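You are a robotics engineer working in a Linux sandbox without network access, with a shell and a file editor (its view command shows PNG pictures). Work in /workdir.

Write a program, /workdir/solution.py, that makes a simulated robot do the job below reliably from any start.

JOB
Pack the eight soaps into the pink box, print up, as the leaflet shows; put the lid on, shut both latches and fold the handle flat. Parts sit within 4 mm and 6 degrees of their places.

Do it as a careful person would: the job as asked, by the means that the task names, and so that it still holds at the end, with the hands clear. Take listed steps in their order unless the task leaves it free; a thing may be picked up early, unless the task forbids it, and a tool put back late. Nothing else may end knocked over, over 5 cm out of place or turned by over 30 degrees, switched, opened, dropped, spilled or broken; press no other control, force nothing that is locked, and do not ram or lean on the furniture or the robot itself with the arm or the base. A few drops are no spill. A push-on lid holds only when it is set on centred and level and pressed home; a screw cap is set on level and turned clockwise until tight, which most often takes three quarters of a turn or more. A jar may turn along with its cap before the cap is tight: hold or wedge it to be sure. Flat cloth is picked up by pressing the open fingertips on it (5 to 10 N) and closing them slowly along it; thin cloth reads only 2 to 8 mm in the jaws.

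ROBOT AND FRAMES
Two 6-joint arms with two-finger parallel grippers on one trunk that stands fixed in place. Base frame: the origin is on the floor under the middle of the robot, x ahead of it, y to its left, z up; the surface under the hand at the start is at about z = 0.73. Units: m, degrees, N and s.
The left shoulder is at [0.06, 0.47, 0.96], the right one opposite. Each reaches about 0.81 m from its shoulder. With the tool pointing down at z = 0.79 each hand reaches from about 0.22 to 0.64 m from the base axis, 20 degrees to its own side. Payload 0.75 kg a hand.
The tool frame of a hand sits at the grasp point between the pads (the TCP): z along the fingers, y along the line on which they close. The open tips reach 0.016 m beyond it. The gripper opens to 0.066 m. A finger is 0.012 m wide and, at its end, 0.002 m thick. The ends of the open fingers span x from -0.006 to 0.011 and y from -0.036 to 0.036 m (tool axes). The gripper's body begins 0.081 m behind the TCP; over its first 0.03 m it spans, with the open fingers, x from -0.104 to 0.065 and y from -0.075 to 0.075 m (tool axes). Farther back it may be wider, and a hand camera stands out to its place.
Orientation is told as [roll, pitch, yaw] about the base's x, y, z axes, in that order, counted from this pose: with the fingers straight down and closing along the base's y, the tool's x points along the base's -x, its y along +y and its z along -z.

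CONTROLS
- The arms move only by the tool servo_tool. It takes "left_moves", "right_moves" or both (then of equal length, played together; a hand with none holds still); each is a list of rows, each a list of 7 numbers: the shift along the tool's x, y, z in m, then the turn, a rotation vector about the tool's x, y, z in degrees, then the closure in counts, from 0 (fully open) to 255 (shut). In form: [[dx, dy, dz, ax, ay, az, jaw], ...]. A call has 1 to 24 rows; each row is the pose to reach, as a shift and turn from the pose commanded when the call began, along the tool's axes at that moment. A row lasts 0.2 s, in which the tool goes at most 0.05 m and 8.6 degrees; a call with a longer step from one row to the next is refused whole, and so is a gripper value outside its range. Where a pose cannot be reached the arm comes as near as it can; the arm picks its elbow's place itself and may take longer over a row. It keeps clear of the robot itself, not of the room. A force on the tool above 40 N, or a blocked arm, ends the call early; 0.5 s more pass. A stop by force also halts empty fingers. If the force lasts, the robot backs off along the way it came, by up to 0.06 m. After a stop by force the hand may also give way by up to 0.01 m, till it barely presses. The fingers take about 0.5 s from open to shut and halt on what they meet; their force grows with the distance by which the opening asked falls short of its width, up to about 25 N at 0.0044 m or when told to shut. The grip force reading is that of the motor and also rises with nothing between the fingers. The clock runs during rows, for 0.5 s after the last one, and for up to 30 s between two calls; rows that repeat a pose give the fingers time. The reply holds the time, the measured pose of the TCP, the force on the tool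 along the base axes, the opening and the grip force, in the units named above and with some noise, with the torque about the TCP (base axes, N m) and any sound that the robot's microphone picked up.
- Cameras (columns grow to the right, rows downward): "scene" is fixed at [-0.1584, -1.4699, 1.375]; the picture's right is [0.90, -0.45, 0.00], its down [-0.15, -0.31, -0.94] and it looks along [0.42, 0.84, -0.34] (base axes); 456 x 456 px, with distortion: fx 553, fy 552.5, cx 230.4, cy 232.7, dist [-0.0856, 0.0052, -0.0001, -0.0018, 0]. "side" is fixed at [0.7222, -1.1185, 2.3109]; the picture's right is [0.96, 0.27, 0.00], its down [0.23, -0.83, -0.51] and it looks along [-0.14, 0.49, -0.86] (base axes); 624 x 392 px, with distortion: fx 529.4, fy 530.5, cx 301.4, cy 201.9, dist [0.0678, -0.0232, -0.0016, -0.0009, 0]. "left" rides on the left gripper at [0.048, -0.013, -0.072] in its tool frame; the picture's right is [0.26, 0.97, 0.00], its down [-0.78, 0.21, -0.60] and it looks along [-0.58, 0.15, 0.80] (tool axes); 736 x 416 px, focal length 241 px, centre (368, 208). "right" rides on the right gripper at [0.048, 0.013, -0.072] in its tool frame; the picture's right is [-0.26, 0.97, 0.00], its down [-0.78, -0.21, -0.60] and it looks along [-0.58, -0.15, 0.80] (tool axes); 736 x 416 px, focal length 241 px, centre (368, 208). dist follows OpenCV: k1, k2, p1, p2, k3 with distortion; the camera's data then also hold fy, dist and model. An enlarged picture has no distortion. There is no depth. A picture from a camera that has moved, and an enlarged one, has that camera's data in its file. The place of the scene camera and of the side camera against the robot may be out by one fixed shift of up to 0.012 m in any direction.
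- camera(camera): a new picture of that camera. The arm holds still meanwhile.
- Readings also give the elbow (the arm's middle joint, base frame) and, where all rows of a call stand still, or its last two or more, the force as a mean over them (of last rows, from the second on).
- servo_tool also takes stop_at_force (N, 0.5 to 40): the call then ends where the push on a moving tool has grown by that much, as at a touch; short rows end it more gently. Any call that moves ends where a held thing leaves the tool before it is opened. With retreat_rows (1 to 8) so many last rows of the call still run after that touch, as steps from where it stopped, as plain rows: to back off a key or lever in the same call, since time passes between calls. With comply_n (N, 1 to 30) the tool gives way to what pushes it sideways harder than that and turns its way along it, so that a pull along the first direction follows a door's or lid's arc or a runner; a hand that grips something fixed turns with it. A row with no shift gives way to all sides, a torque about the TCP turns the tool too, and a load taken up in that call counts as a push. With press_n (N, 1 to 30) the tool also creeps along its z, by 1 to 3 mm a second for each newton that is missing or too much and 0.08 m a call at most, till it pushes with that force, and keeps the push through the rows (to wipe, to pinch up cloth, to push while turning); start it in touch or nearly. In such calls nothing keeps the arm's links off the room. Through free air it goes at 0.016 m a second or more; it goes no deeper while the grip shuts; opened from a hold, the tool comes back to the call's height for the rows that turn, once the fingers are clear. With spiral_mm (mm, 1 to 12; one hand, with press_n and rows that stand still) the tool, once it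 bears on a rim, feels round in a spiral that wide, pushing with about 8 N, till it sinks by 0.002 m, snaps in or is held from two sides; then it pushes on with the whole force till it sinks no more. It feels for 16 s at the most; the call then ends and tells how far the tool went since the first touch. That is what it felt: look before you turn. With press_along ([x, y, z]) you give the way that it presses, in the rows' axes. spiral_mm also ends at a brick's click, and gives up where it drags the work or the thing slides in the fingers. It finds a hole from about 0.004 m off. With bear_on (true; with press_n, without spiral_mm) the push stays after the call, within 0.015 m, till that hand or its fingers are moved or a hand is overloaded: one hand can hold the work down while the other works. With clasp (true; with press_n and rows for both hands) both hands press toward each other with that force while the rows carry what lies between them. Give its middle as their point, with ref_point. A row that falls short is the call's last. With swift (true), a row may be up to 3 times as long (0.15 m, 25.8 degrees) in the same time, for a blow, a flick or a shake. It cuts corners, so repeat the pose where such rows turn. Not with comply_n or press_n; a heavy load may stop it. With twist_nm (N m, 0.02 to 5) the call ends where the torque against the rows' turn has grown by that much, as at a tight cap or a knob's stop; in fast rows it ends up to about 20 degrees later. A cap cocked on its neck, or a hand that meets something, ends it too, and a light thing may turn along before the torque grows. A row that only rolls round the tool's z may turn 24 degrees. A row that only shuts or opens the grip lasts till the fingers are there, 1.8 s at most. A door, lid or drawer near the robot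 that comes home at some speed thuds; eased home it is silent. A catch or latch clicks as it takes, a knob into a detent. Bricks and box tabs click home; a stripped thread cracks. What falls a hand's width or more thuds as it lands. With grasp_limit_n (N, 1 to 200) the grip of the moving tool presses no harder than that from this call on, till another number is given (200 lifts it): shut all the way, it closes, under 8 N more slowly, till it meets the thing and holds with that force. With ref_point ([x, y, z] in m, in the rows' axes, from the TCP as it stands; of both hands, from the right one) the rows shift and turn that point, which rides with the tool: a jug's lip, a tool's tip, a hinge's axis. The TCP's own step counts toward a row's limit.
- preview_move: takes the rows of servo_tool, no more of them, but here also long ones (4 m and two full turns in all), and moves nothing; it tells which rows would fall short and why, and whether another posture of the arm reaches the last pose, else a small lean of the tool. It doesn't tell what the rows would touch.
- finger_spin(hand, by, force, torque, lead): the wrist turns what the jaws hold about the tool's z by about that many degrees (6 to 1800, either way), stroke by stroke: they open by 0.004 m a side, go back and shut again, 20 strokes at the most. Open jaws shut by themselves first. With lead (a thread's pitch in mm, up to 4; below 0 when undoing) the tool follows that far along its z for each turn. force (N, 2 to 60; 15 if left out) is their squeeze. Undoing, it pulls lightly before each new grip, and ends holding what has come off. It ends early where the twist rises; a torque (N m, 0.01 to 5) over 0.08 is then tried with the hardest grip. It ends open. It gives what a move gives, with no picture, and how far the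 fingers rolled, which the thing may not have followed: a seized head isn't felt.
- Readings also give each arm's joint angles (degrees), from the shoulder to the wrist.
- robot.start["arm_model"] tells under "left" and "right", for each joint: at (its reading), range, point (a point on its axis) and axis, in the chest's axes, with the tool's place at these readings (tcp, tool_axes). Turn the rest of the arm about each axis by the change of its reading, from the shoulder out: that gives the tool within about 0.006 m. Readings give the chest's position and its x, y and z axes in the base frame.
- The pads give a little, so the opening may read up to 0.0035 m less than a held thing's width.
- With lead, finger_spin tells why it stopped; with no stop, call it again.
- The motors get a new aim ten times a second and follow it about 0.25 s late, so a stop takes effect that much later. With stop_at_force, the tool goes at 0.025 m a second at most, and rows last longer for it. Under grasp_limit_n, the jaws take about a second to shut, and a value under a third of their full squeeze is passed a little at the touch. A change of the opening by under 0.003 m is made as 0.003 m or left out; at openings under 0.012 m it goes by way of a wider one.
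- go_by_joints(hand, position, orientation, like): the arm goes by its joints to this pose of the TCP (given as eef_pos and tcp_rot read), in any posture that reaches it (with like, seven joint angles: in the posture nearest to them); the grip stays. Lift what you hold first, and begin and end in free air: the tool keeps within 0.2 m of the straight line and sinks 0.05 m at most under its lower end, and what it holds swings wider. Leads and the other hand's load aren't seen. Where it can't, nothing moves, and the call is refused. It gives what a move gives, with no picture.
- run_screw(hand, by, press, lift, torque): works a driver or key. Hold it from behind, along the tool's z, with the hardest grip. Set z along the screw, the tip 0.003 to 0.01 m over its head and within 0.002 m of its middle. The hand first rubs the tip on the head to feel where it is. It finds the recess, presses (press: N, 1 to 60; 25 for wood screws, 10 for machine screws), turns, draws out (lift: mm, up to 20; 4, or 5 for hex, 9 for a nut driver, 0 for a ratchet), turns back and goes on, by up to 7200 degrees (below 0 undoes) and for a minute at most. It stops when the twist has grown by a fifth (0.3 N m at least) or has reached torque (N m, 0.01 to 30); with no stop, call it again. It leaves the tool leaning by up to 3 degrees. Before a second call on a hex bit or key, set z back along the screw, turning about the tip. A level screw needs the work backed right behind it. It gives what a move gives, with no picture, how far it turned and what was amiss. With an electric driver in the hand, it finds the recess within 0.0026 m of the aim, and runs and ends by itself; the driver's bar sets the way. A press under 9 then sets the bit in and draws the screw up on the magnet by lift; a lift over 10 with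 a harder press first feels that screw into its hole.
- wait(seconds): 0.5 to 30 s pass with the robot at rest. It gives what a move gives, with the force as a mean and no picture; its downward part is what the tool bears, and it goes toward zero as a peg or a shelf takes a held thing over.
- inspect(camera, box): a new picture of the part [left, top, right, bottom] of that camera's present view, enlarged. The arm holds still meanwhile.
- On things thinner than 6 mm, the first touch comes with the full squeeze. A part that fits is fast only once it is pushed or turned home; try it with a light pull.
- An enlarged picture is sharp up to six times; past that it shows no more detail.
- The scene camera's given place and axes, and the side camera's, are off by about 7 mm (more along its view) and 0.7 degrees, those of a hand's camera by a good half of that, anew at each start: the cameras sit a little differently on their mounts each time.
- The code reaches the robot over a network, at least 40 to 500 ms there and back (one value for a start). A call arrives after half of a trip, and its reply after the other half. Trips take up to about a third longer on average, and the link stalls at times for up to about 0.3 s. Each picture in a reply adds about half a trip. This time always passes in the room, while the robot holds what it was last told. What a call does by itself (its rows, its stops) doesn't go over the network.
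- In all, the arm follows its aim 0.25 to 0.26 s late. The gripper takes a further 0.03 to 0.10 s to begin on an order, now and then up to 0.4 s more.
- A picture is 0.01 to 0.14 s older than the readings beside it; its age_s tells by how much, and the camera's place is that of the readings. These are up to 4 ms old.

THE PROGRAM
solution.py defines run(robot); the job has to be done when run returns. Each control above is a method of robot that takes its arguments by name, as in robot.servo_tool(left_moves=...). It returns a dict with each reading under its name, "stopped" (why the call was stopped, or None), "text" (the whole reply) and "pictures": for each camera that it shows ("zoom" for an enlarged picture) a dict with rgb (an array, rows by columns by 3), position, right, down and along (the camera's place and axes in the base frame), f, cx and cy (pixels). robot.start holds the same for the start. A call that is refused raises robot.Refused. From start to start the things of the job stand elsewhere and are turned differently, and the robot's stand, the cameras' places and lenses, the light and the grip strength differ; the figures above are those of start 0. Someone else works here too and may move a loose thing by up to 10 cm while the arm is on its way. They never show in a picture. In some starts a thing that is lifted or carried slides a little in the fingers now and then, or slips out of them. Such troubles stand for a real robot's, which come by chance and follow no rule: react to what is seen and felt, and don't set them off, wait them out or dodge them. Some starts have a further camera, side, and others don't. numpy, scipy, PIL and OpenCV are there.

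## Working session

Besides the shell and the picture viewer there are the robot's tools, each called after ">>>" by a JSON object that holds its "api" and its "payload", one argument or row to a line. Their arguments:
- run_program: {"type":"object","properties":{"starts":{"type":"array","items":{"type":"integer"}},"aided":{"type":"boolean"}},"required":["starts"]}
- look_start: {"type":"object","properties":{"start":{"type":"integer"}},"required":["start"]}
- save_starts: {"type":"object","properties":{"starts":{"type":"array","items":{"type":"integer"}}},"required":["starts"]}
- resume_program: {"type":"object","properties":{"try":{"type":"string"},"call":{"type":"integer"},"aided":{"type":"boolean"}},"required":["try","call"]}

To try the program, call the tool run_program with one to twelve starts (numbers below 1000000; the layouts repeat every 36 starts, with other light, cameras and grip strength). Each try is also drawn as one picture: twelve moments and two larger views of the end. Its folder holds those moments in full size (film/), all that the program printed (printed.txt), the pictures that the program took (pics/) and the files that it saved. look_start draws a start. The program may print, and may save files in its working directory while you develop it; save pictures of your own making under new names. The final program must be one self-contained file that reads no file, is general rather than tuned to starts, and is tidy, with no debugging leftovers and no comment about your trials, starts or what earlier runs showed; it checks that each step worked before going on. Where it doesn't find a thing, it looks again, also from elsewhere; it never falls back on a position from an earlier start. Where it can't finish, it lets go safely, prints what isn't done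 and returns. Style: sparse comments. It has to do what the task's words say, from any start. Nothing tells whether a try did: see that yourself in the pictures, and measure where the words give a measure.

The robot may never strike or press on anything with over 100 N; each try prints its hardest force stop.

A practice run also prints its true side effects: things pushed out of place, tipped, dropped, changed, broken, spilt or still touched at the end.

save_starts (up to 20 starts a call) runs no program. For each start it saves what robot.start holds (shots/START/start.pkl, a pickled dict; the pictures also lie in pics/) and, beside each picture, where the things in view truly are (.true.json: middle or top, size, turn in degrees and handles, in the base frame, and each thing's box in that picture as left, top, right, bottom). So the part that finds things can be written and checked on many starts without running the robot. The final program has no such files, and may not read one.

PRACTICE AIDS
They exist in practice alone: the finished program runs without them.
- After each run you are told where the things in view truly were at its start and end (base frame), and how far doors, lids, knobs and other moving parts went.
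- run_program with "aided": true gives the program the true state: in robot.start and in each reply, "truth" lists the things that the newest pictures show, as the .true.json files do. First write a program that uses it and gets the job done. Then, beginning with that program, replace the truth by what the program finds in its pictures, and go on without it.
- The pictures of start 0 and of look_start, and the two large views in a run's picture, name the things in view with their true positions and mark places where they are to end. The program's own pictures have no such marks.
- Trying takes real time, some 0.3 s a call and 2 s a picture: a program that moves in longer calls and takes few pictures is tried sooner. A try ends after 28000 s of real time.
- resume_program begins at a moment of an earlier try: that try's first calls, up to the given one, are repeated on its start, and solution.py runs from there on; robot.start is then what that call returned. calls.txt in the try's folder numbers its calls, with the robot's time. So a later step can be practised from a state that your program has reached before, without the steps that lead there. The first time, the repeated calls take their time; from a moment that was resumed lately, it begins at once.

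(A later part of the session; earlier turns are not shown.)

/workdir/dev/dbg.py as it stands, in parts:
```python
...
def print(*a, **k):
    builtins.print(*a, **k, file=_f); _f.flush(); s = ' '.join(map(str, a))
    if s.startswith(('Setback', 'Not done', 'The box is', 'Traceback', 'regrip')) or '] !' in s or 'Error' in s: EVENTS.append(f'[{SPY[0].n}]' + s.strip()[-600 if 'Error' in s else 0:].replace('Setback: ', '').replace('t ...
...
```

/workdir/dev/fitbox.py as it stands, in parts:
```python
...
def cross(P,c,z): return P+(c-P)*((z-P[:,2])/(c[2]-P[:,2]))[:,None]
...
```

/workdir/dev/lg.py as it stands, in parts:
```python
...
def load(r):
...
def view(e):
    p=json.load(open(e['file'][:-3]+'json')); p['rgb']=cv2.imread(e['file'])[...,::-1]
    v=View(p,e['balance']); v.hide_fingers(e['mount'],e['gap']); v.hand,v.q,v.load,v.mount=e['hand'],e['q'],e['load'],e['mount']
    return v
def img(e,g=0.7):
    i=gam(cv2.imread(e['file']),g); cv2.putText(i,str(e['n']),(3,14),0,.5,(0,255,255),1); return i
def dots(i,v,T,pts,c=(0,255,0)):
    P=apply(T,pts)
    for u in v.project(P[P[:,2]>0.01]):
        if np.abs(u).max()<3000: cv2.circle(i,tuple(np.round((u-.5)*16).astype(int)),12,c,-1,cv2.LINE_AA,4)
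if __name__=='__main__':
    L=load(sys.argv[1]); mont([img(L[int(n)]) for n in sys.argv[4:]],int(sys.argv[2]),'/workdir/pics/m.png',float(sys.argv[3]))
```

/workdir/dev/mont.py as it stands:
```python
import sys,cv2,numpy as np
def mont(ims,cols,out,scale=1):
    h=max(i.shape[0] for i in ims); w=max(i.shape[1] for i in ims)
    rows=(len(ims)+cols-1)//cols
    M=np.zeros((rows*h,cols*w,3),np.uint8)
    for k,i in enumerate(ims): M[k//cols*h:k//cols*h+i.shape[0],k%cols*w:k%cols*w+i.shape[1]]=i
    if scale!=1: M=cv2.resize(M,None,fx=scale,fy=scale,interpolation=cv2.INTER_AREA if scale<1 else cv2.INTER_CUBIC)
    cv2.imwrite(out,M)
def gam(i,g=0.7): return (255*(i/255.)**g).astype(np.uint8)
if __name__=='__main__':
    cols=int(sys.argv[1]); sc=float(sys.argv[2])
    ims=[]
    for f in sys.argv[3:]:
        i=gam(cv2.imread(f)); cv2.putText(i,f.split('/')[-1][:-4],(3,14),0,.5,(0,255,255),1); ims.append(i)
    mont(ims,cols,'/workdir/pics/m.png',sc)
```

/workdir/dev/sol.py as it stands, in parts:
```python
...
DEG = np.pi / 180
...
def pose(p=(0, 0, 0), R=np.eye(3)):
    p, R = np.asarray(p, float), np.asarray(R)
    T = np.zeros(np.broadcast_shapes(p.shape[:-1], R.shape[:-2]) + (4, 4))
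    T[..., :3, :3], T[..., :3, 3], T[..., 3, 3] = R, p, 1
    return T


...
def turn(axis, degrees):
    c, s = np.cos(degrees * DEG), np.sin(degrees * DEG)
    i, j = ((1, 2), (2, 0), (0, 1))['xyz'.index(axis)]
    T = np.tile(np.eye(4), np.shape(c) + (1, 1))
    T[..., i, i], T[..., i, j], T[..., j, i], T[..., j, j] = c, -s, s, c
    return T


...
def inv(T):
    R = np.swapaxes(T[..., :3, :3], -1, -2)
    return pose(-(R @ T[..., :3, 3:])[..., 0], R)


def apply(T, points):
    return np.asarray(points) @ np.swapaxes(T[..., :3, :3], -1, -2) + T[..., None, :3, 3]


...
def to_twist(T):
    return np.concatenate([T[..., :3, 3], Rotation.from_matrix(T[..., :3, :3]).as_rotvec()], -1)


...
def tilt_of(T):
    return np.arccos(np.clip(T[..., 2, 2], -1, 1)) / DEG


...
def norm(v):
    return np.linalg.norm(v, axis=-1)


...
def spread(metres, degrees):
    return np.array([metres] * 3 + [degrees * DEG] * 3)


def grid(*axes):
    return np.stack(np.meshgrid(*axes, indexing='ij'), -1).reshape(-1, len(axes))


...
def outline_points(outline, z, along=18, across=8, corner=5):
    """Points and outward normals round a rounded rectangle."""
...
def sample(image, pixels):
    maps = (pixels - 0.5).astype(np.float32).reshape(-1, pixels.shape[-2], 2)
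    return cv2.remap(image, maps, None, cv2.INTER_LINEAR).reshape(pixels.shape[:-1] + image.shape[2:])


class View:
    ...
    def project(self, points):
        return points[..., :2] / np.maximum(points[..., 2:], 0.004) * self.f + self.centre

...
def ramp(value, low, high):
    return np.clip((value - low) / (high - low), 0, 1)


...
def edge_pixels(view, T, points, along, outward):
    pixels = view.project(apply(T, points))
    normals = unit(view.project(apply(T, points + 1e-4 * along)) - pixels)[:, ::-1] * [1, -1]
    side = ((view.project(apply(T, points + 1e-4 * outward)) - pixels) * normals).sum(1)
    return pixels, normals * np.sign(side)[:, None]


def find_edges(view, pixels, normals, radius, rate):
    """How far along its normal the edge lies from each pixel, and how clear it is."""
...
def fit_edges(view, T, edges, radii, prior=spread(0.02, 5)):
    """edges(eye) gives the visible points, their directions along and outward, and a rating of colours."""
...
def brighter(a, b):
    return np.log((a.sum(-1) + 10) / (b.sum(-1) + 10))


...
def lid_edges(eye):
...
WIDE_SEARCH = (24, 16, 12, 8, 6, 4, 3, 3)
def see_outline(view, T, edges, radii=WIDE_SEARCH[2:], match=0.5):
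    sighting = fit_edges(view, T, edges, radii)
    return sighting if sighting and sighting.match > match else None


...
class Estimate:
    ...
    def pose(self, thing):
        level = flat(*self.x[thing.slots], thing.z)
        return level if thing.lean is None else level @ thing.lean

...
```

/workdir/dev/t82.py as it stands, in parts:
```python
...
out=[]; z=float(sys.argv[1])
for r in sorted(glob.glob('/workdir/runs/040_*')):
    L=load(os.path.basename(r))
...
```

View /workdir/pics/m.png

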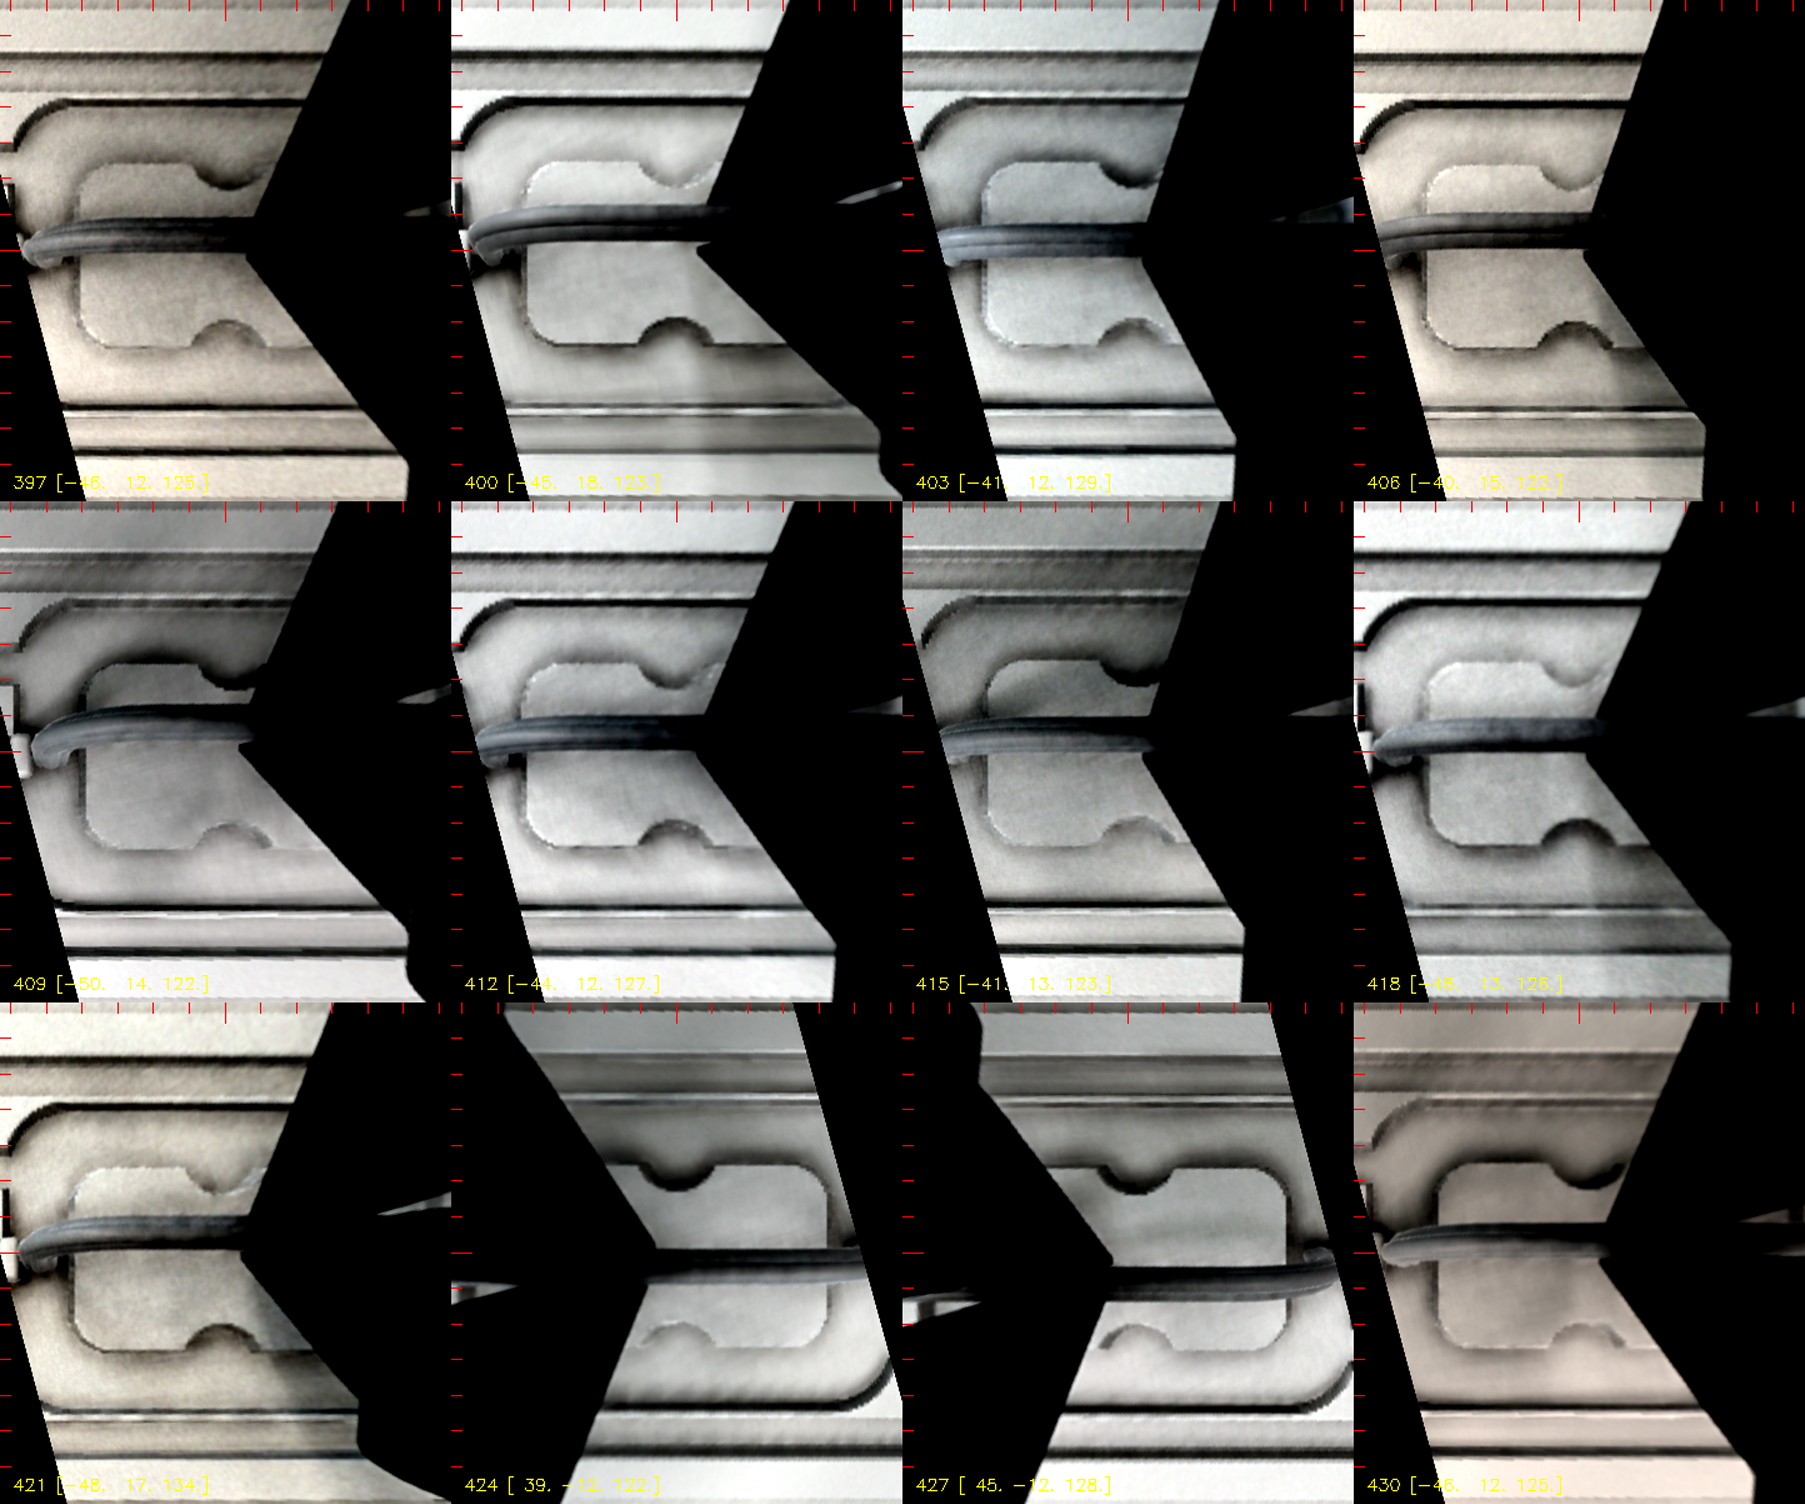

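```bash
cd /workdir/dev; cat > t83.py <<'E'
# collect in-hand lid pictures with truth
from lg import *
D=[]
for r in sorted(glob.glob('/workdir/runs/0[234]*')):
    b=os.path.basename(r)
    if b[:3] not in ('028','029','034','035','037','040') or not os.path.exists(r+'/log.pkl'): continue
    try: L=load(b)
    except Exception as x: print(b,x); continue
    prev=None
    for n,e in sorted(L.items()):
        if e['load']==0.2 and e.get('grasp') is not None and e['file']:
            tr={t['name']:t for t in e['truth'] or []}
            D.append(dict(run=b,n=n,e={k:e[k] for k in ('file','balance','mount','gap','hand','q','load','cam','grasp','n')},box=e['poses'][0][1],lid=e['poses'][1][1],tl=tr.get('soap box lid'),tb=tr.get('storage box'),first=prev is None or prev['load']!=0.2))
        prev=e
pickle.dump(D,open('lidpics.pkl','wb')); print(len(D)); print(D[1]['tl'],D[1]['tb'])
E
python t83.py; nproc
```

```text
343
{'name': 'soap box lid', 'centre': [0.433, -0.233, 0.927], 'size': [0.322, 0.2, 0.021], 'yaw': 99.0, 'tilt': 2, 'foot_top_z': [0.913, 0.942]} {'name': 'storage box', 'centre': [0.436, -0.231, 0.805], 'size': [0.322, 0.19, 0.15], 'yaw': -80.0, 'tilt': 0, 'foot_top_z': [0.73, 0.88]}
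2
```

```bash
cd /workdir/dev; cat > t84.py <<'E'
from lg import *
D=pickle.load(open('lidpics.pkl','rb'))
def plate_points(a=0.0415,b=0.0257,r=0.009,z=0.015,nr=0.0115,nd=0.0075):
    p,o=outline_points((a,b,r),z,17,11,3)
    keep=(np.abs(p[:,0])>0.012)&(np.abs(p[:,1])>0.004)
    t=np.linspace(-50,50,7)*DEG
    oo=np.c_[-np.sin(t),np.cos(t),0*t]
    pp=[0,b-nd+nr,z]-nr*oo
    return np.vstack([p[keep],pp,pp*[1,-1,1]]),np.vstack([o[keep],oo,oo*[1,-1,1]])
def make(P):
    def plate_edges(eye):
        return P[0],np.cross([0,0,1],P[1]),P[1],lambda i,o: ramp(brighter(i,o),0,0.1)
    def held(eye):
        *e,rates=zip(lid_edges(eye),plate_edges(eye))
        part=np.repeat(range(2),[len(p) for p in e[0]])[:,None]
        return (*map(np.vstack,e),lambda i,o: np.choose(part,[r(i,o) for r in rates]))
    return plate_edges,held
if __name__=='__main__':
    P=plate_points(); pe,held=make(P); out=[]; R=[]
    for d in [d for d in D if d['first']]:
        e=d['e']; v=view(e); T=inv(e['mount'])@e['grasp']
        f=fit_edges(v,T,held,(6,4,3,3))
        px,nm=edge_pixels(v,f.T,*pe(None)[:3]); off,clear=find_edges(v,px,nm,3,pe(None)[3])
        sgn=np.sign(inv(f.T)[0,3])
        R.append(np.where(clear>0.25,off,np.nan)*1); 
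        print(d['run'],round(f.match,2),(to_twist(inv(T)@f.T)/spread(.001,1)).round(1),inv(f.T)[:3,3].round(3))
        if len(out)<8:
            i=img(e,1.2); dots(i,v,f.T,held(inv(f.T)[:3,3])[0]); out.append(i)
    mont(out,2,'/workdir/pics/m.png',1.2)
    R=np.array(R)
    for p,o,m,s,c in zip(*P,np.nanmedian(R,0),np.nanstd(R,0),np.isfinite(R).sum(0)):
        if c>8: print((p*1000).round(1),o.round(1),round(m,2),round(s,2),c)
E
python t84.py 2>/dev/null
```

```text
028_start181 0.9 [ 2.2  0.7 -0.3 -0.6  0.   0. ] [-0.047  0.017  0.13 ]
028_start191 0.78 [ 4.1  0.8 -0.2 -0.7 -0.   0. ] [-0.044  0.012  0.123]
028_start191 0.58 [ 3.4  1.3 -0.2 -1.  -0.  -0. ] [-0.043  0.012  0.121]
028_start194 0.84 [ 0.6  0.5  0.1 -0.4  0.  -0. ] [ 0.04  -0.017  0.131]
028_start195 0.84 [ 0.4  0.9  0.2 -0.7 -0.  -0. ] [ 0.045 -0.018  0.124]
028_start196 0.84 [-0.6  1.3 -0.3 -1.   0.   0. ] [-0.04   0.015  0.125]
028_start196 0.81 [ 1.1 -0.3 -0.1  0.3  0.   0. ] [ 0.037 -0.016  0.127]
028_start198 0.82 [-0.1  0.6  0.2 -0.4  0.  -0. ] [ 0.041 -0.02   0.12 ]
028_start200 0.88 [ 1.1  0.7 -0.2 -0.5 -0.   0.1] [-0.045  0.012  0.134]
028_start208 0.83 [ 0.   1.   0.2 -0.7  0.  -0. ] [ 0.046 -0.016  0.116]
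028_start212 0.87 [-0.7  1.  -0.2 -0.8  0.  -0. ] [-0.041  0.012  0.124]
028_start214 0.86 [ 3.8  0.7 -0.1 -0.6 -0.  -0. ] [-0.05   0.011  0.123]
028_start215 0.86 [-0.7  0.5 -0.1 -0.4 -0.   0. ] [-0.042  0.014  0.122]
029_start216 0.93 [-0.1  0.3 -0.1 -0.2 -0.   0. ] [-0.049  0.011  0.133]
029_start218 0.87 [-1.1  0.8 -0.2 -0.6 -0.   0. ] [-0.04   0.012  0.126]
029_start219 0.9 [-0.3  0.8 -0.2 -0.7 -0.   0.1] [-0.043  0.012  0.127]
029_start220 0.88 [ 0.7  0.  -0.  -0.  -0.   0. ] [-0.042  0.014  0.131]
029_start221 0.85 [ 0. -0. -0.  0.  0.  0.] [ 0.043 -0.016  0.123]
029_start222 0.85 [ 0.9 -0.1  0.   0.1  0.  -0. ] [ 0.039 -0.014  0.126]
029_start223 0.91 [ 2.5  0.7 -0.2 -0.6 -0.   0. ] [-0.052  0.014  0.133]
029_start223 0.89 [ 0.6  0.2 -0.1 -0.2  0.   0. ] [-0.05   0.015  0.133]
029_start224 0.89 [-0.5  0.2  0.  -0.1 -0.   0. ] [ 0.049 -0.015  0.125]
029_start225 0.85 [ 0.5  0.2  0.  -0.1  0.  -0.1] [-0.043  0.012  0.123]
029_start226 0.86 [-0.4  1.1 -0.2 -0.9 -0.   0. ] [-0.038  0.011  0.122]
029_start228 0.8 [-0.4  0.6  0.1 -0.4  0.1 -0. ] [ 0.04  -0.014  0.12 ]
029_start229 0.58 [ 0.7  0.4 -0.  -0.3 -0.   0. ] [-0.043  0.006  0.126]
034_start235 0.82 [ 1.4  1.  -0.2 -0.7  0.   0. ] [-0.047  0.013  0.118]
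034_start235 0.86 [ 3.9  0.3 -0.1 -0.2 -0.   0. ] [-0.051  0.014  0.122]
034_start239 0.85 [-1.   0.1 -0.  -0.1 -0.   0. ] [-0.054  0.015  0.118]
034_start240 0.88 [-0.1  0.5 -0.2 -0.4  0.  -0. ] [-0.048  0.016  0.133]
034_start241 0.85 [-1.3  1.6 -0.4 -1.2  0.  -0. ] [-0.039  0.013  0.121]
034_start243 0.79 [-1.   1.3 -0.2 -1.  -0.  -0. ] [-0.045  0.011  0.124]
034_start245 0.88 [-0.1  0.4 -0.1 -0.3 -0.1  0. ] [-0.041  0.013  0.126]
034_start247 0.87 [ 2.2  1.   0.2 -0.9  0.  -0. ] [ 0.047 -0.014  0.136]
034_start247 0.86 [ 0.2  0.2  0.  -0.2  0.1  0. ] [ 0.047 -0.014  0.135]
034_start249 0.82 [ 0.1  0.6  0.1 -0.5  0.1  0. ] [ 0.037 -0.014  0.126]
035_start237 0.85 [ 0.7  0.6  0.1 -0.4  0.1 -0. ] [ 0.042 -0.013  0.13 ]
035_start238 0.85 [-1.   0.5 -0.1 -0.4 -0.  -0. ] [-0.041  0.016  0.122]
035_start242 0.86 [ 0.3  0.5  0.1 -0.4  0.  -0. ] [ 0.048 -0.011  0.127]
035_start243 0.83 [ 3.1  1.5  0.2 -1.2  0.1  0. ] [ 0.041 -0.014  0.124]
035_start243 0.88 [-0.8  0.5  0.1 -0.4  0.  -0. ] [ 0.045 -0.014  0.125]
035_start246 0.9 [ 1.7  0.1 -0.  -0.1 -0.   0. ] [-0.049  0.013  0.125]
035_start258 0.88 [-0.2 -0.1 -0.   0.   0.1  0. ] [ 0.04  -0.012  0.124]
035_start261 0.89 [ 0.1  0.9 -0.1 -0.8 -0.1 -0. ] [-0.047  0.008  0.133]
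035_start263 0.92 [ 4.6  1.4 -0.3 -1.2 -0.   0. ] [-0.052  0.008  0.13 ]
035_start263 0.84 [ 6.1  0.9 -0.1 -0.7  0.  -0. ] [-0.054  0.008  0.132]
035_start265 0.91 [ 4.   0.5 -0.  -0.4  0.  -0.1] [-0.051  0.008  0.127]
035_start271 0.77 [-0.1  0.6 -0.1 -0.5 -0.   0. ] [-0.044  0.016  0.122]
035_start283 0.86 [ 1.5  1.2  0.2 -1.   0.   0. ] [ 0.048 -0.014  0.13 ]
035_start283 0.89 [ 2.1 -0.  -0.   0.   0.  -0. ] [ 0.048 -0.01   0.129]
037_start111 0.77 [ 2.1  0.6 -0.2 -0.4  0.   0.1] [-0.041  0.015  0.117]
037_start218 0.89 [-0.3  0.5 -0.1 -0.4 -0.   0. ] [-0.042  0.014  0.126]
037_start225 0.76 [ 3.6  0.2 -0.  -0.2 -0.   0. ] [-0.043  0.012  0.122]
037_start269 0.9 [-0.3  0.3 -0.1 -0.3 -0.   0. ] [-0.046  0.014  0.122]
037_start290 0.88 [-1.   0.5 -0.1 -0.4  0.  -0. ] [-0.043  0.018  0.129]
037_start291 0.9 [ 1.9 -0.  -0.   0.  -0.   0. ] [-0.05   0.013  0.129]
037_start292 0.92 [ 0.3 -0.  -0.   0.  -0.   0. ] [-0.048  0.016  0.134]
037_start298 0.92 [-0.8  1.2 -0.1 -0.9 -0.   0. ] [-0.046  0.005  0.123]
037_start302 0.83 [ 0.6 -0.  -0.   0.  -0.  -0. ] [ 0.043 -0.013  0.116]
037_start305 0.9 [-0.4  0.8 -0.1 -0.6 -0.   0. ] [-0.045  0.01   0.122]
037_start310 0.87 [-0.1  1.8 -0.4 -1.4 -0.   0. ] [-0.04   0.012  0.122]
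037_start310 0.84 [-0.   1.7 -0.3 -1.3 -0.   0. ] [-0.041  0.011  0.121]
037_start341 0.85 [-0.1  0.9 -0.2 -0.7 -0.   0.1] [-0.04   0.01   0.127]
040_start397 0.91 [ 0.9  1.1 -0.2 -0.8 -0.   0. ] [-0.047  0.009  0.125]
040_start400 0.89 [-0.3  0.3 -0.1 -0.2 -0.   0. ] [-0.045  0.018  0.123]
040_start403 0.79 [ 0.6  0.5 -0.1 -0.4 -0.   0. ] [-0.041  0.011  0.129]
040_start406 0.85 [-1.1  1.3 -0.3 -1.  -0.  -0. ] [-0.039  0.012  0.123]
040_start409 0.9 [ 2.5  1.1 -0.2 -0.8 -0.  -0. ] [-0.052  0.012  0.123]
040_start412 0.87 [-0.5  0.6 -0.1 -0.5 -0.   0. ] [-0.044  0.01   0.127]
040_start415 0.81 [ 2.3  0.  -0.  -0.   0.  -0. ] [-0.043  0.013  0.123]
040_start418 0.91 [-0.4  0.3 -0.1 -0.3 -0.  -0. ] [-0.047  0.012  0.126]
040_start421 0.9 [-0.7  1.3 -0.3 -1.1  0.   0. ] [-0.047  0.013  0.134]
040_start424 0.86 [ 0.4  0.9  0.1 -0.7  0.   0. ] [ 0.039 -0.014  0.121]
040_start427 0.87 [ 2.6  1.7  0.3 -1.3  0.   0. ] [ 0.042 -0.017  0.127]
040_start427 0.88 [ 0.9  0.4  0.1 -0.3  0.  -0. ] [ 0.043 -0.015  0.127]
040_start430 0.92 [ 2.1  0.7 -0.1 -0.6 -0.  -0.1] [-0.048  0.01   0.125]
[41.2 19.  15. ] [1.  0.3 0. ] -1.63 1.21 23
[38.9 23.1 15. ] [0.7 0.7 0. ] -2.06 0.57 22
[34.8 25.4 15. ] [0.3 1.  0. ] -1.41 0.39 23
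[-34.8  25.4  15. ] [-0.3  1.   0. ] -1.38 0.77 52
[-38.9  23.1  15. ] [-0.7  0.7  0. ] -2.18 0.79 50
[-41.2  19.   15. ] [-1.   0.3  0. ] -1.4 0.76 51
[-41.2 -19.   15. ] [-1.  -0.3  0. ] -0.83 1.51 51
[-38.9 -23.1  15. ] [-0.7 -0.7  0. ] -1.32 0.75 51
[-34.8 -25.4  15. ] [-0.3 -1.   0. ] -1.17 0.54 52
[ 34.8 -25.4  15. ] [ 0.3 -1.   0. ] -1.46 0.17 23
[ 38.9 -23.1  15. ] [ 0.7 -0.7  0. ] -2.09 0.27 23
[ 41.2 -19.   15. ] [ 1.  -0.3  0. ] -1.44 0.37 23
[-32.5  25.7  15. ] [0. 1. 0.] -0.3 0.6 53
[-28.4  25.7  15. ] [0. 1. 0.] -0.31 0.6 53
[-24.4  25.7  15. ] [0. 1. 0.] -0.28 0.61 53
[-20.3  25.7  15. ] [0. 1. 0.] -0.29 0.7 53
[-16.2  25.7  15. ] [0. 1. 0.] -0.3 0.62 53
[-12.2  25.7  15. ] [0. 1. 0.] -0.3 0.51 53
[12.2 25.7 15. ] [0. 1. 0.] -0.71 0.43 46
[16.2 25.7 15. ] [0. 1. 0.] -0.75 0.52 31
[20.3 25.7 15. ] [0. 1. 0.] -0.85 0.2 24
[24.4 25.7 15. ] [0. 1. 0.] -0.88 0.19 23
[28.4 25.7 15. ] [0. 1. 0.] -0.95 0.21 23
[32.5 25.7 15. ] [0. 1. 0.] -1.03 0.09 23
[ 41.5 -16.7  15. ] [1. 0. 0.] 0.13 0.3 23
[ 41.5 -13.4  15. ] [1. 0. 0.] 0.18 0.29 23
[ 41.5 -10.   15. ] [1. 0. 0.] 0.15 0.29 23
[41.5 -6.7 15. ] [1. 0. 0.] 0.13 0.51 24
[41.5 10.  15. ] [1. 0. 0.] 0.13 0.42 17
[41.5 13.4 15. ] [1. 0. 0.] 0.13 0.31 23
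[41.5 16.7 15. ] [1. 0. 0.] 0.12 0.3 23
[-32.5 -25.7  15. ] [ 0. -1.  0.] -0.83 0.59 53
[-28.4 -25.7  15. ] [ 0. -1.  0.] -0.55 0.53 53
[-24.4 -25.7  15. ] [ 0. -1.  0.] -0.5 0.52 53
[-20.3 -25.7  15. ] [ 0. -1.  0.] -0.58 0.53 53
[-16.2 -25.7  15. ] [ 0. -1.  0.] -0.47 0.51 54
[-12.2 -25.7  15. ] [ 0. -1.  0.] -0.55 0.5 62
[ 12.2 -25.7  15. ] [ 0. -1.  0.] -0.22 0.09 23
[ 16.2 -25.7  15. ] [ 0. -1.  0.] -0.17 0.09 23
[ 20.3 -25.7  15. ] [ 0. -1.  0.] -0.2 0.09 23
[ 24.4 -25.7  15. ] [ 0. -1.  0.] -0.17 0.09 23
[ 28.4 -25.7  15. ] [ 0. -1.  0.] -0.21 0.09 23
[ 32.5 -25.7  15. ] [ 0. -1.  0.] -0.16 0.08 23
[-41.5 -16.7  15. ] [-1.  0.  0.] 0.11 0.84 51
[-41.5 -13.4  15. ] [-1.  0.  0.] 0.08 0.18 49
[-41.5 -10.   15. ] [-1.  0.  0.] 0.08 0.21 29
[-41.5   6.7  15. ] [-1.  0.  0.] 0.11 0.11 52
[-41.5  10.   15. ] [-1.  0.  0.] 0.08 0.08 52
[-41.5  13.4  15. ] [-1.  0.  0.] 0.07 0.07 51
[-41.5  16.7  15. ] [-1.  0.  0.] 0.07 0.11 51
[-8.8 22.3 15. ] [ 0.8  0.6 -0. ] 0.1 0.61 53
[-6.3 20.1 15. ] [ 0.5  0.8 -0. ] 0.19 0.77 59
[-3.3 18.7 15. ] [ 0.3  1.  -0. ] 0.3 0.63 71
[ 0.  18.2 15. ] [-0.  1.  0.] 0.11 0.64 76
[ 3.3 18.7 15. ] [-0.3  1.   0. ] -0.03 0.67 74
[ 6.3 20.1 15. ] [-0.5  0.8  0. ] 0.06 0.23 66
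[ 8.8 22.3 15. ] [-0.8  0.6  0. ] -0.04 0.33 58
[ -8.8 -22.3  15. ] [ 0.8 -0.6 -0. ] -0.11 0.65 65
[ -6.3 -20.1  15. ] [ 0.5 -0.8 -0. ] -0.03 0.61 73
[ -3.3 -18.7  15. ] [ 0.3 -1.  -0. ] 0.01 0.54 76
[  0.  -18.2  15. ] [-0. -1.  0.] 0.18 0.45 75
[  3.3 -18.7  15. ] [-0.3 -1.   0. ] 0.3 0.73 62
[  6.3 -20.1  15. ] [-0.5 -0.8  0. ] 0.28 0.71 34
[  8.8 -22.3  15. ] [-0.8 -0.6  0. ] 0.28 0.35 26
```

View /workdir/pics/m.png

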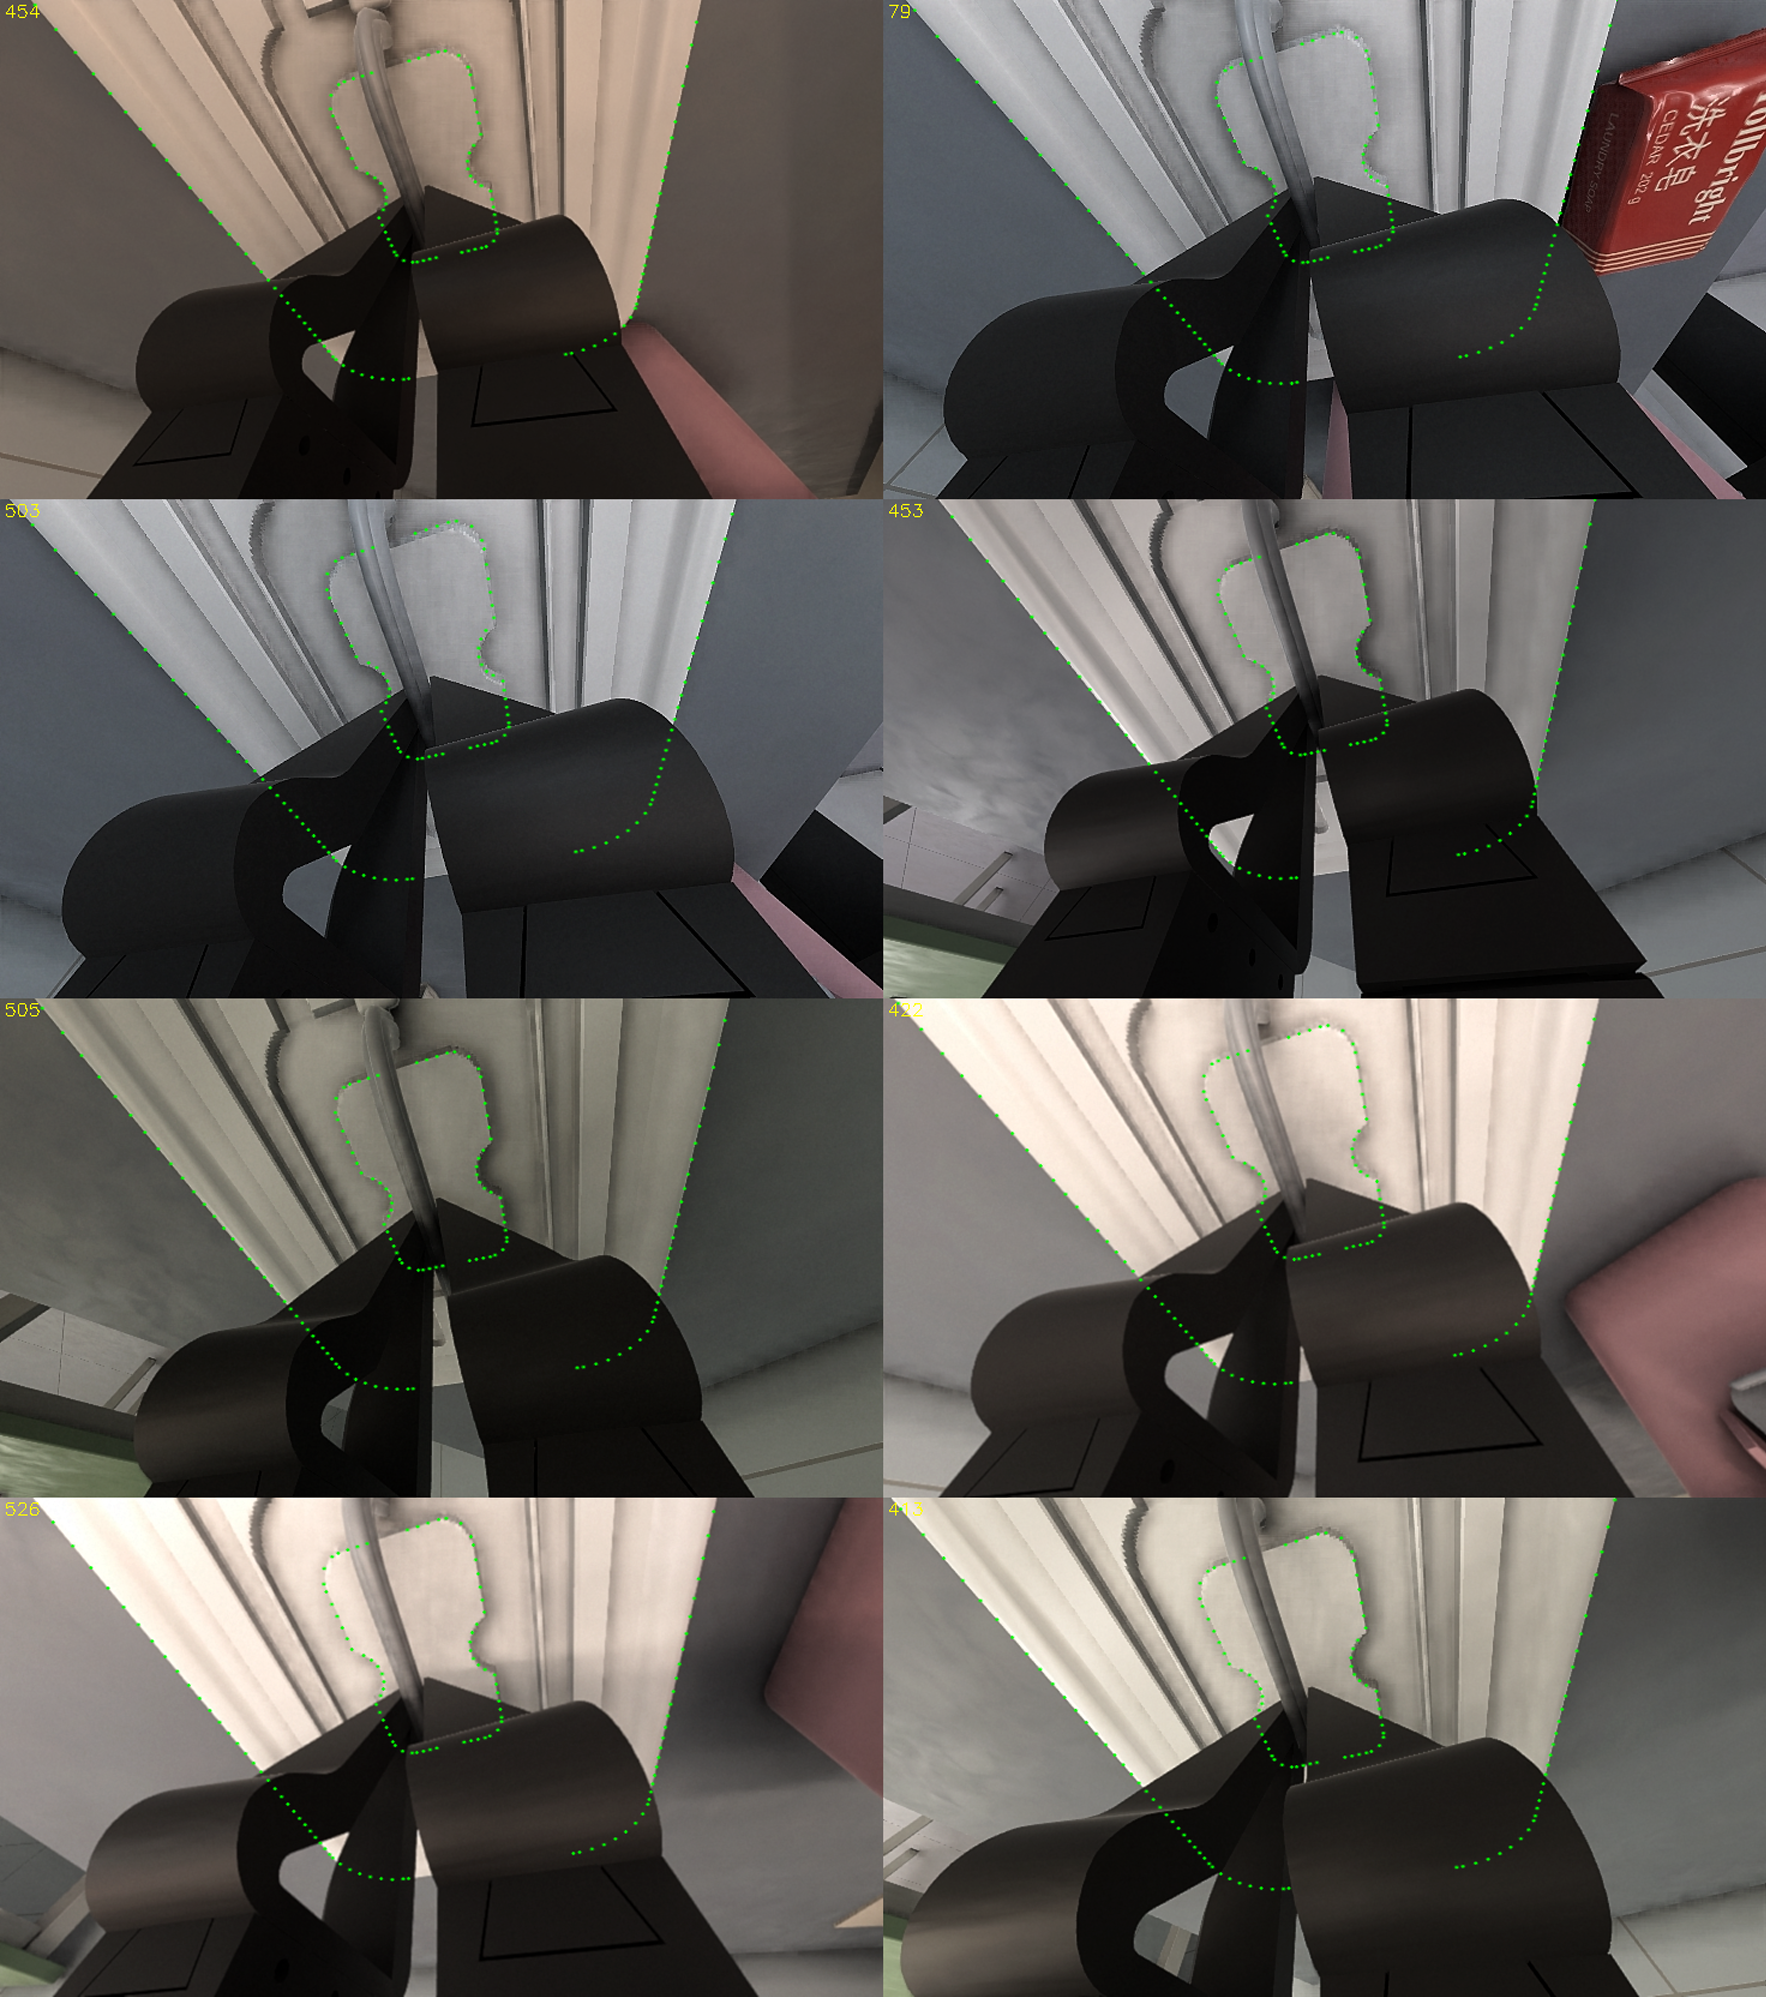

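```bash
cd /workdir/dev; cat > t85.py <<'E'
from t84 import *
import warnings; warnings.simplefilter('ignore')
# whole-lid views: residuals of the plate against the outline's pose
P=plate_points(0.0415,0.02545,0.0113); pe,held=make(P)
rows=[]
for r in sorted(glob.glob('/workdir/runs/040_*')+glob.glob('/workdir/runs/037_*')):
    L=load(os.path.basename(r))
    for n,e in sorted(L.items()):
        for idx,T,I,m,s in e['seen']:
            if idx==1 and m>0.95 and s>0.75 and norm(T[:3,3])<0.36 and e['file']:
                v=view(e); eye=inv(T)[:3,3]
                px,nm=edge_pixels(v,T,*pe(None)[:3]); off,clear=find_edges(v,px,nm,3,pe(None)[3])
                for p,o,a,c,u,k in zip(*P,off,clear,px,nm):
                    if c>0.4 and abs(a)<2:
                        d=lambda w:((v.project(apply(T,[p+1e-4*np.array(w)]))[0]-u)@k)/0.1
                        end=abs(o[0])>0.99; side=abs(o[1])>0.99 and abs(p[0])>0.012
                        if end or side: rows.append((a,d(o)*end,d(o)*side,d([0,0,1]),(eye-p)@o/norm(eye-p)))
R=np.array(rows); print(len(R))
for name,m in (('all',R[:,4]>-9),('far edges',R[:,4]<0),('near edges',R[:,4]>0)):
    A=R[m]; w=np.ones(len(A))
    for _ in range(5):
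        x=np.linalg.lstsq(A[:,1:4]*w[:,None],A[:,0]*w,rcond=None)[0]; e=A[:,0]-A[:,1:4]@x; w=1/np.sqrt(1+(e/0.4)**2)
    print(name,len(A),'da db dz mm',x.round(2),e.std().round(2))
E
python t85.py
```

```text
0Traceback (most recent call last):
  File "/workdir/dev/t85.py", line 19, in <module>
    for name,m in (('all',R[:,4]>-9),('far edges',R[:,4]<0),('near edges',R[:,4]>0)):
                          ~^^^^^
IndexError: too many indices for array: array is 1-dimensional, but 2 were indexed
```

```bash
cd /workdir/dev; python - <<'E'
from lg import *
L=load('040_start427')
for n,e in sorted(L.items()):
    for idx,T,I,m,s in e['seen']:
        if idx==1: print(n,round(m,2),round(s,2),norm(T[:3,3]).round(2),inv(T)[:3,3].round(2))
E
sed -i 's/s>0.75 and norm(T\[:3,3\])<0.36/s>0.6 and norm(T[:3,3])<0.5/' t85.py; python t85.py
```

```text
7 0.96 0.95 0.54 [0.28 0.09 0.46]
9 0.93 0.51 0.55 [ 0.38 -0.08  0.38]
14 1.0 0.7 0.4 [-0.06  0.03  0.4 ]
32 0.98 0.5 0.54 [0.31 0.02 0.44]
70 1.0 0.44 0.51 [ 0.19 -0.31  0.37]
106 1.0 0.43 0.49 [ 0.18 -0.31  0.33]
119 1.0 0.44 0.51 [ 0.19 -0.31  0.36]
137 1.0 0.44 0.51 [ 0.19 -0.31  0.36]
191 1.0 0.43 0.52 [ 0.19 -0.31  0.37]
246 1.0 0.44 0.52 [ 0.19 -0.31  0.36]
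293 1.0 0.44 0.52 [ 0.19 -0.31  0.37]
339 1.0 0.44 0.52 [ 0.19 -0.31  0.37]
386 1.0 0.43 0.52 [ 0.19 -0.31  0.37]
462 1.0 0.43 0.51 [ 0.18 -0.31  0.37]
512 1.0 0.44 0.52 [ 0.19 -0.31  0.37]
1030
all 1030 da db dz mm [-0.63 -0.77  2.74] 0.55
far edges 698 da db dz mm [-0.7  -0.77  2.91] 0.46
near edges 332 da db dz mm [-0.75 -1.1   1.35] 0.59
```

```bash
cd /workdir/dev; cat > t86.py <<'E'
from t84 import *
import warnings,time; warnings.simplefilter('ignore')
a,b,r,z=map(float,sys.argv[1:5])
P=plate_points(a,b,r,z); pe,held=make(P)
def see_held(view,T):
    points,along,outward,rate=pe(None)
    normals=3*edge_pixels(view,T,points,along,outward)[1]
    steps=np.arange(-0.024,0.0241,0.001)
    shifts=grid(steps,steps,[0])
    pixels=view.project(apply(T,points+shifts[:,None]))
    score=(rate(sample(view.rgb,pixels-normals),sample(view.rgb,pixels+normals))*sample(view.free,pixels)).sum(1)
    found=T@pose(shifts[score.argmax()])
    fits=[see_outline(view,s,held,WIDE_SEARCH[k:],0.3) for s,k in ((T,5),(found,3),(found,1))]
    return max(filter(None,fits),key=lambda f:f.match-0.03*fits.index(f),default=None),fits
E=[];prev=None;t0=time.time()
for d in D:
    e=d['e']; v=view(e); old=inv(e['mount'])@e['grasp']
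    T=old if d['first'] or prev is None else prev
    f,fits=see_held(v,T); prev=f.T if f else T
    if not f: print(d['run'],d['n'],'none'); continue
    if d['tl'] and d['tb'] and norm(np.subtract(d['tl']['centre'],d['tb']['centre'])[:2])<0.03:
        true=np.subtract(d['tl']['centre'],d['tb']['centre'])+[0,0,.075]; row=[]
        for T in (old,f.T):
            W=e['cam']@T; W=W@turn('z',180*(inv(T)[0,3]>0))
            c=apply(W,[[0,0,.0105]])[0]-d['box'][:3,3]
            row+=list(W[:3,:3].T@(c-true)*1000)+[tilt_of(W)-d['tl']['tilt']]
        E.append(row)
        if len(sys.argv)>5 and (np.abs(row[4:7]).max()>2.8 or f.match<0.75): print(d['run'],d['n'],np.round(row,1),[x and round(x.match,2) for x in fits],d['tl']['tilt'])
    elif f.match<0.75 and len(sys.argv)>5: print(d['run'],d['n'],[x and round(x.match,2) for x in fits])
E=np.array(E); print(len(E),'median',np.median(E,0).round(2),'\nstd',E.std(0).round(2),'\nmad',(1.48*np.median(np.abs(E-np.median(E,0)),0)).round(2),(time.time()-t0)/len(D))
E
python t86.py 0.0415 0.02545 0.0113 0.015 v
```

```text
028_start191 506 [-3.9 -3.   2.5 -1.   1.2 -1.3  2.2  0.1] [np.float64(0.74), np.float64(0.74), np.float64(0.74)] 2
028_start191 512 [-3.6 -2.9  2.3 -0.   1.5 -1.2  2.1 -0.3] [np.float64(0.73), np.float64(0.69), np.float64(0.69)] 1
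028_start191 514 [-3.8 -2.   2.2  0.1  1.2 -1.5  2.1  0.2] [np.float64(0.74), np.float64(0.67), np.float64(0.68)] 2
028_start191 516 [-3.8  1.4  1.6 -1.2 -0.6  0.   1.8 -0.5] [np.float64(0.67), np.float64(0.71), np.float64(0.71)] 3
028_start191 524 [-3.7  0.7  0.9 -1.7 -0.5 -0.5  1.1 -0.9] [np.float64(0.69), np.float64(0.69), np.float64(0.69)] 2
028_start191 533 [-3.4  2.5  1.4 -2.4 -0.3 -0.1  1.8 -0.9] [np.float64(0.56), np.float64(0.67), np.float64(0.67)] 3
028_start191 538 [-3.5  0.3  1.7 -0.8 -0.3  0.   5.1  1.4] [np.float64(0.7), np.float64(0.67), np.float64(0.67)] 1
028_start191 542 [-3.3 -0.3  2.2  0.5  1.6 -2.2  2.5  0.5] [np.float64(0.74), np.float64(0.7), np.float64(0.66)] 2
028_start191 544 [-3.4 -0.3  1.7 -0.2  1.2 -0.2  4.3 -0.3] [np.float64(0.66), np.float64(0.64), np.float64(0.64)] 3
028_start191 548 [-3.2 -1.   1.9  0.4 -0.4 -0.7  4.7  1.3] [np.float64(0.6), np.float64(0.69), np.float64(0.64)] 0
028_start191 556 [-2.6  0.9 -2.1 -1.6 -1.   0.4  1.9 -0.3] [None, np.float64(0.5), np.float64(0.57)] 3
028_start191 559 [-3.1  3.3  1.3 -1.6 -0.4  0.5  1.6 -0.2] [np.float64(0.63), np.float64(0.65), np.float64(0.65)] 3
028_start191 564 [-3.   0.5  1.2  1.1 -0.3 -0.7  1.4  0.5] [np.float64(0.4), np.float64(0.59), np.float64(0.59)] 0
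028_start196 502 [-1.9  1.   2.1  0.6 -0.7 20.7  6.9 15. ] [None, np.float64(0.46), np.float64(0.68)] 3
028_start196 505 [-2.2  0.3  2.2  0.5 -1.  20.2  6.8 15. ] [np.float64(0.66), np.float64(0.68), np.float64(0.68)] 3
028_start196 508 [np.float64(0.61), np.float64(0.61), np.float64(0.61)]
028_start214 479 [np.float64(0.57), np.float64(0.75), np.float64(0.74)]
029_start219 446 [ 2.6 -2.5  2.3 -1.   2.2 -1.1  2.1 -0.4] [np.float64(0.75), np.float64(0.69), np.float64(0.69)] 2
029_start225 526 [np.float64(0.73), np.float64(0.71), np.float64(0.71)]
029_start225 538 [ 0.7 -1.3  0.8  0.9  1.2 -0.5  0.8  0.5] [np.float64(0.75), np.float64(0.67), np.float64(0.67)] 0
029_start225 543 [ 0.9 -0.2  1.2  0.   1.3 -0.5  1.3  0.2] [np.float64(0.73), np.float64(0.68), np.float64(0.68)] 0
029_start229 465 [np.float64(0.59), np.float64(0.7), np.float64(0.7)]
037_start225 546 [np.float64(0.52), np.float64(0.72), np.float64(0.72)]
037_start225 558 [-2.3 -1.   1.1  0.1 -0.5 -1.4  1.1  0.2] [np.float64(0.74), np.float64(0.74), np.float64(0.74)] 0
037_start302 500 [ 2.8 -1.4  2.1 -0.7  2.3 -1.   2.1 -0.6] [np.float64(0.73), np.float64(0.68), np.float64(0.68)] 1
037_start302 504 [ 3.2 -1.2  2.1 -0.9  2.6 -0.7  2.1 -0.6] [np.float64(0.71), np.float64(0.69), np.float64(0.69)] 1
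040_start403 524 [-1.9 -2.3  1.9 -1.2 -1.3 -0.3  1.7  0.1] [np.float64(0.7), np.float64(0.72), np.float64(0.72)] 2
040_start403 531 [-1.4 -1.9  1.6 -0.6 -0.8  0.1  1.4  0.9] [np.float64(0.7), np.float64(0.72), np.float64(0.7)] 1
040_start403 540 [-2.1 -0.5  1.   0.2 -1.5 -0.2  3.8  1.3] [np.float64(0.76), np.float64(0.69), np.float64(0.69)] 0
040_start427 560 [  8.3 -12.5  -6.4  -2.    1.3   0.3   1.9   0.3] [np.float64(0.46), np.float64(0.73), np.float64(0.73)] 6
257 median [ 0.36 -0.28  1.69  0.05  0.77  0.01  1.79  0.16] 
std [2.59 2.63 2.17 0.93 0.84 1.99 0.76 1.37] 
mad [1.62 1.41 0.65 0.66 0.93 0.95 0.58 0.35] 0.061314983896194324
```

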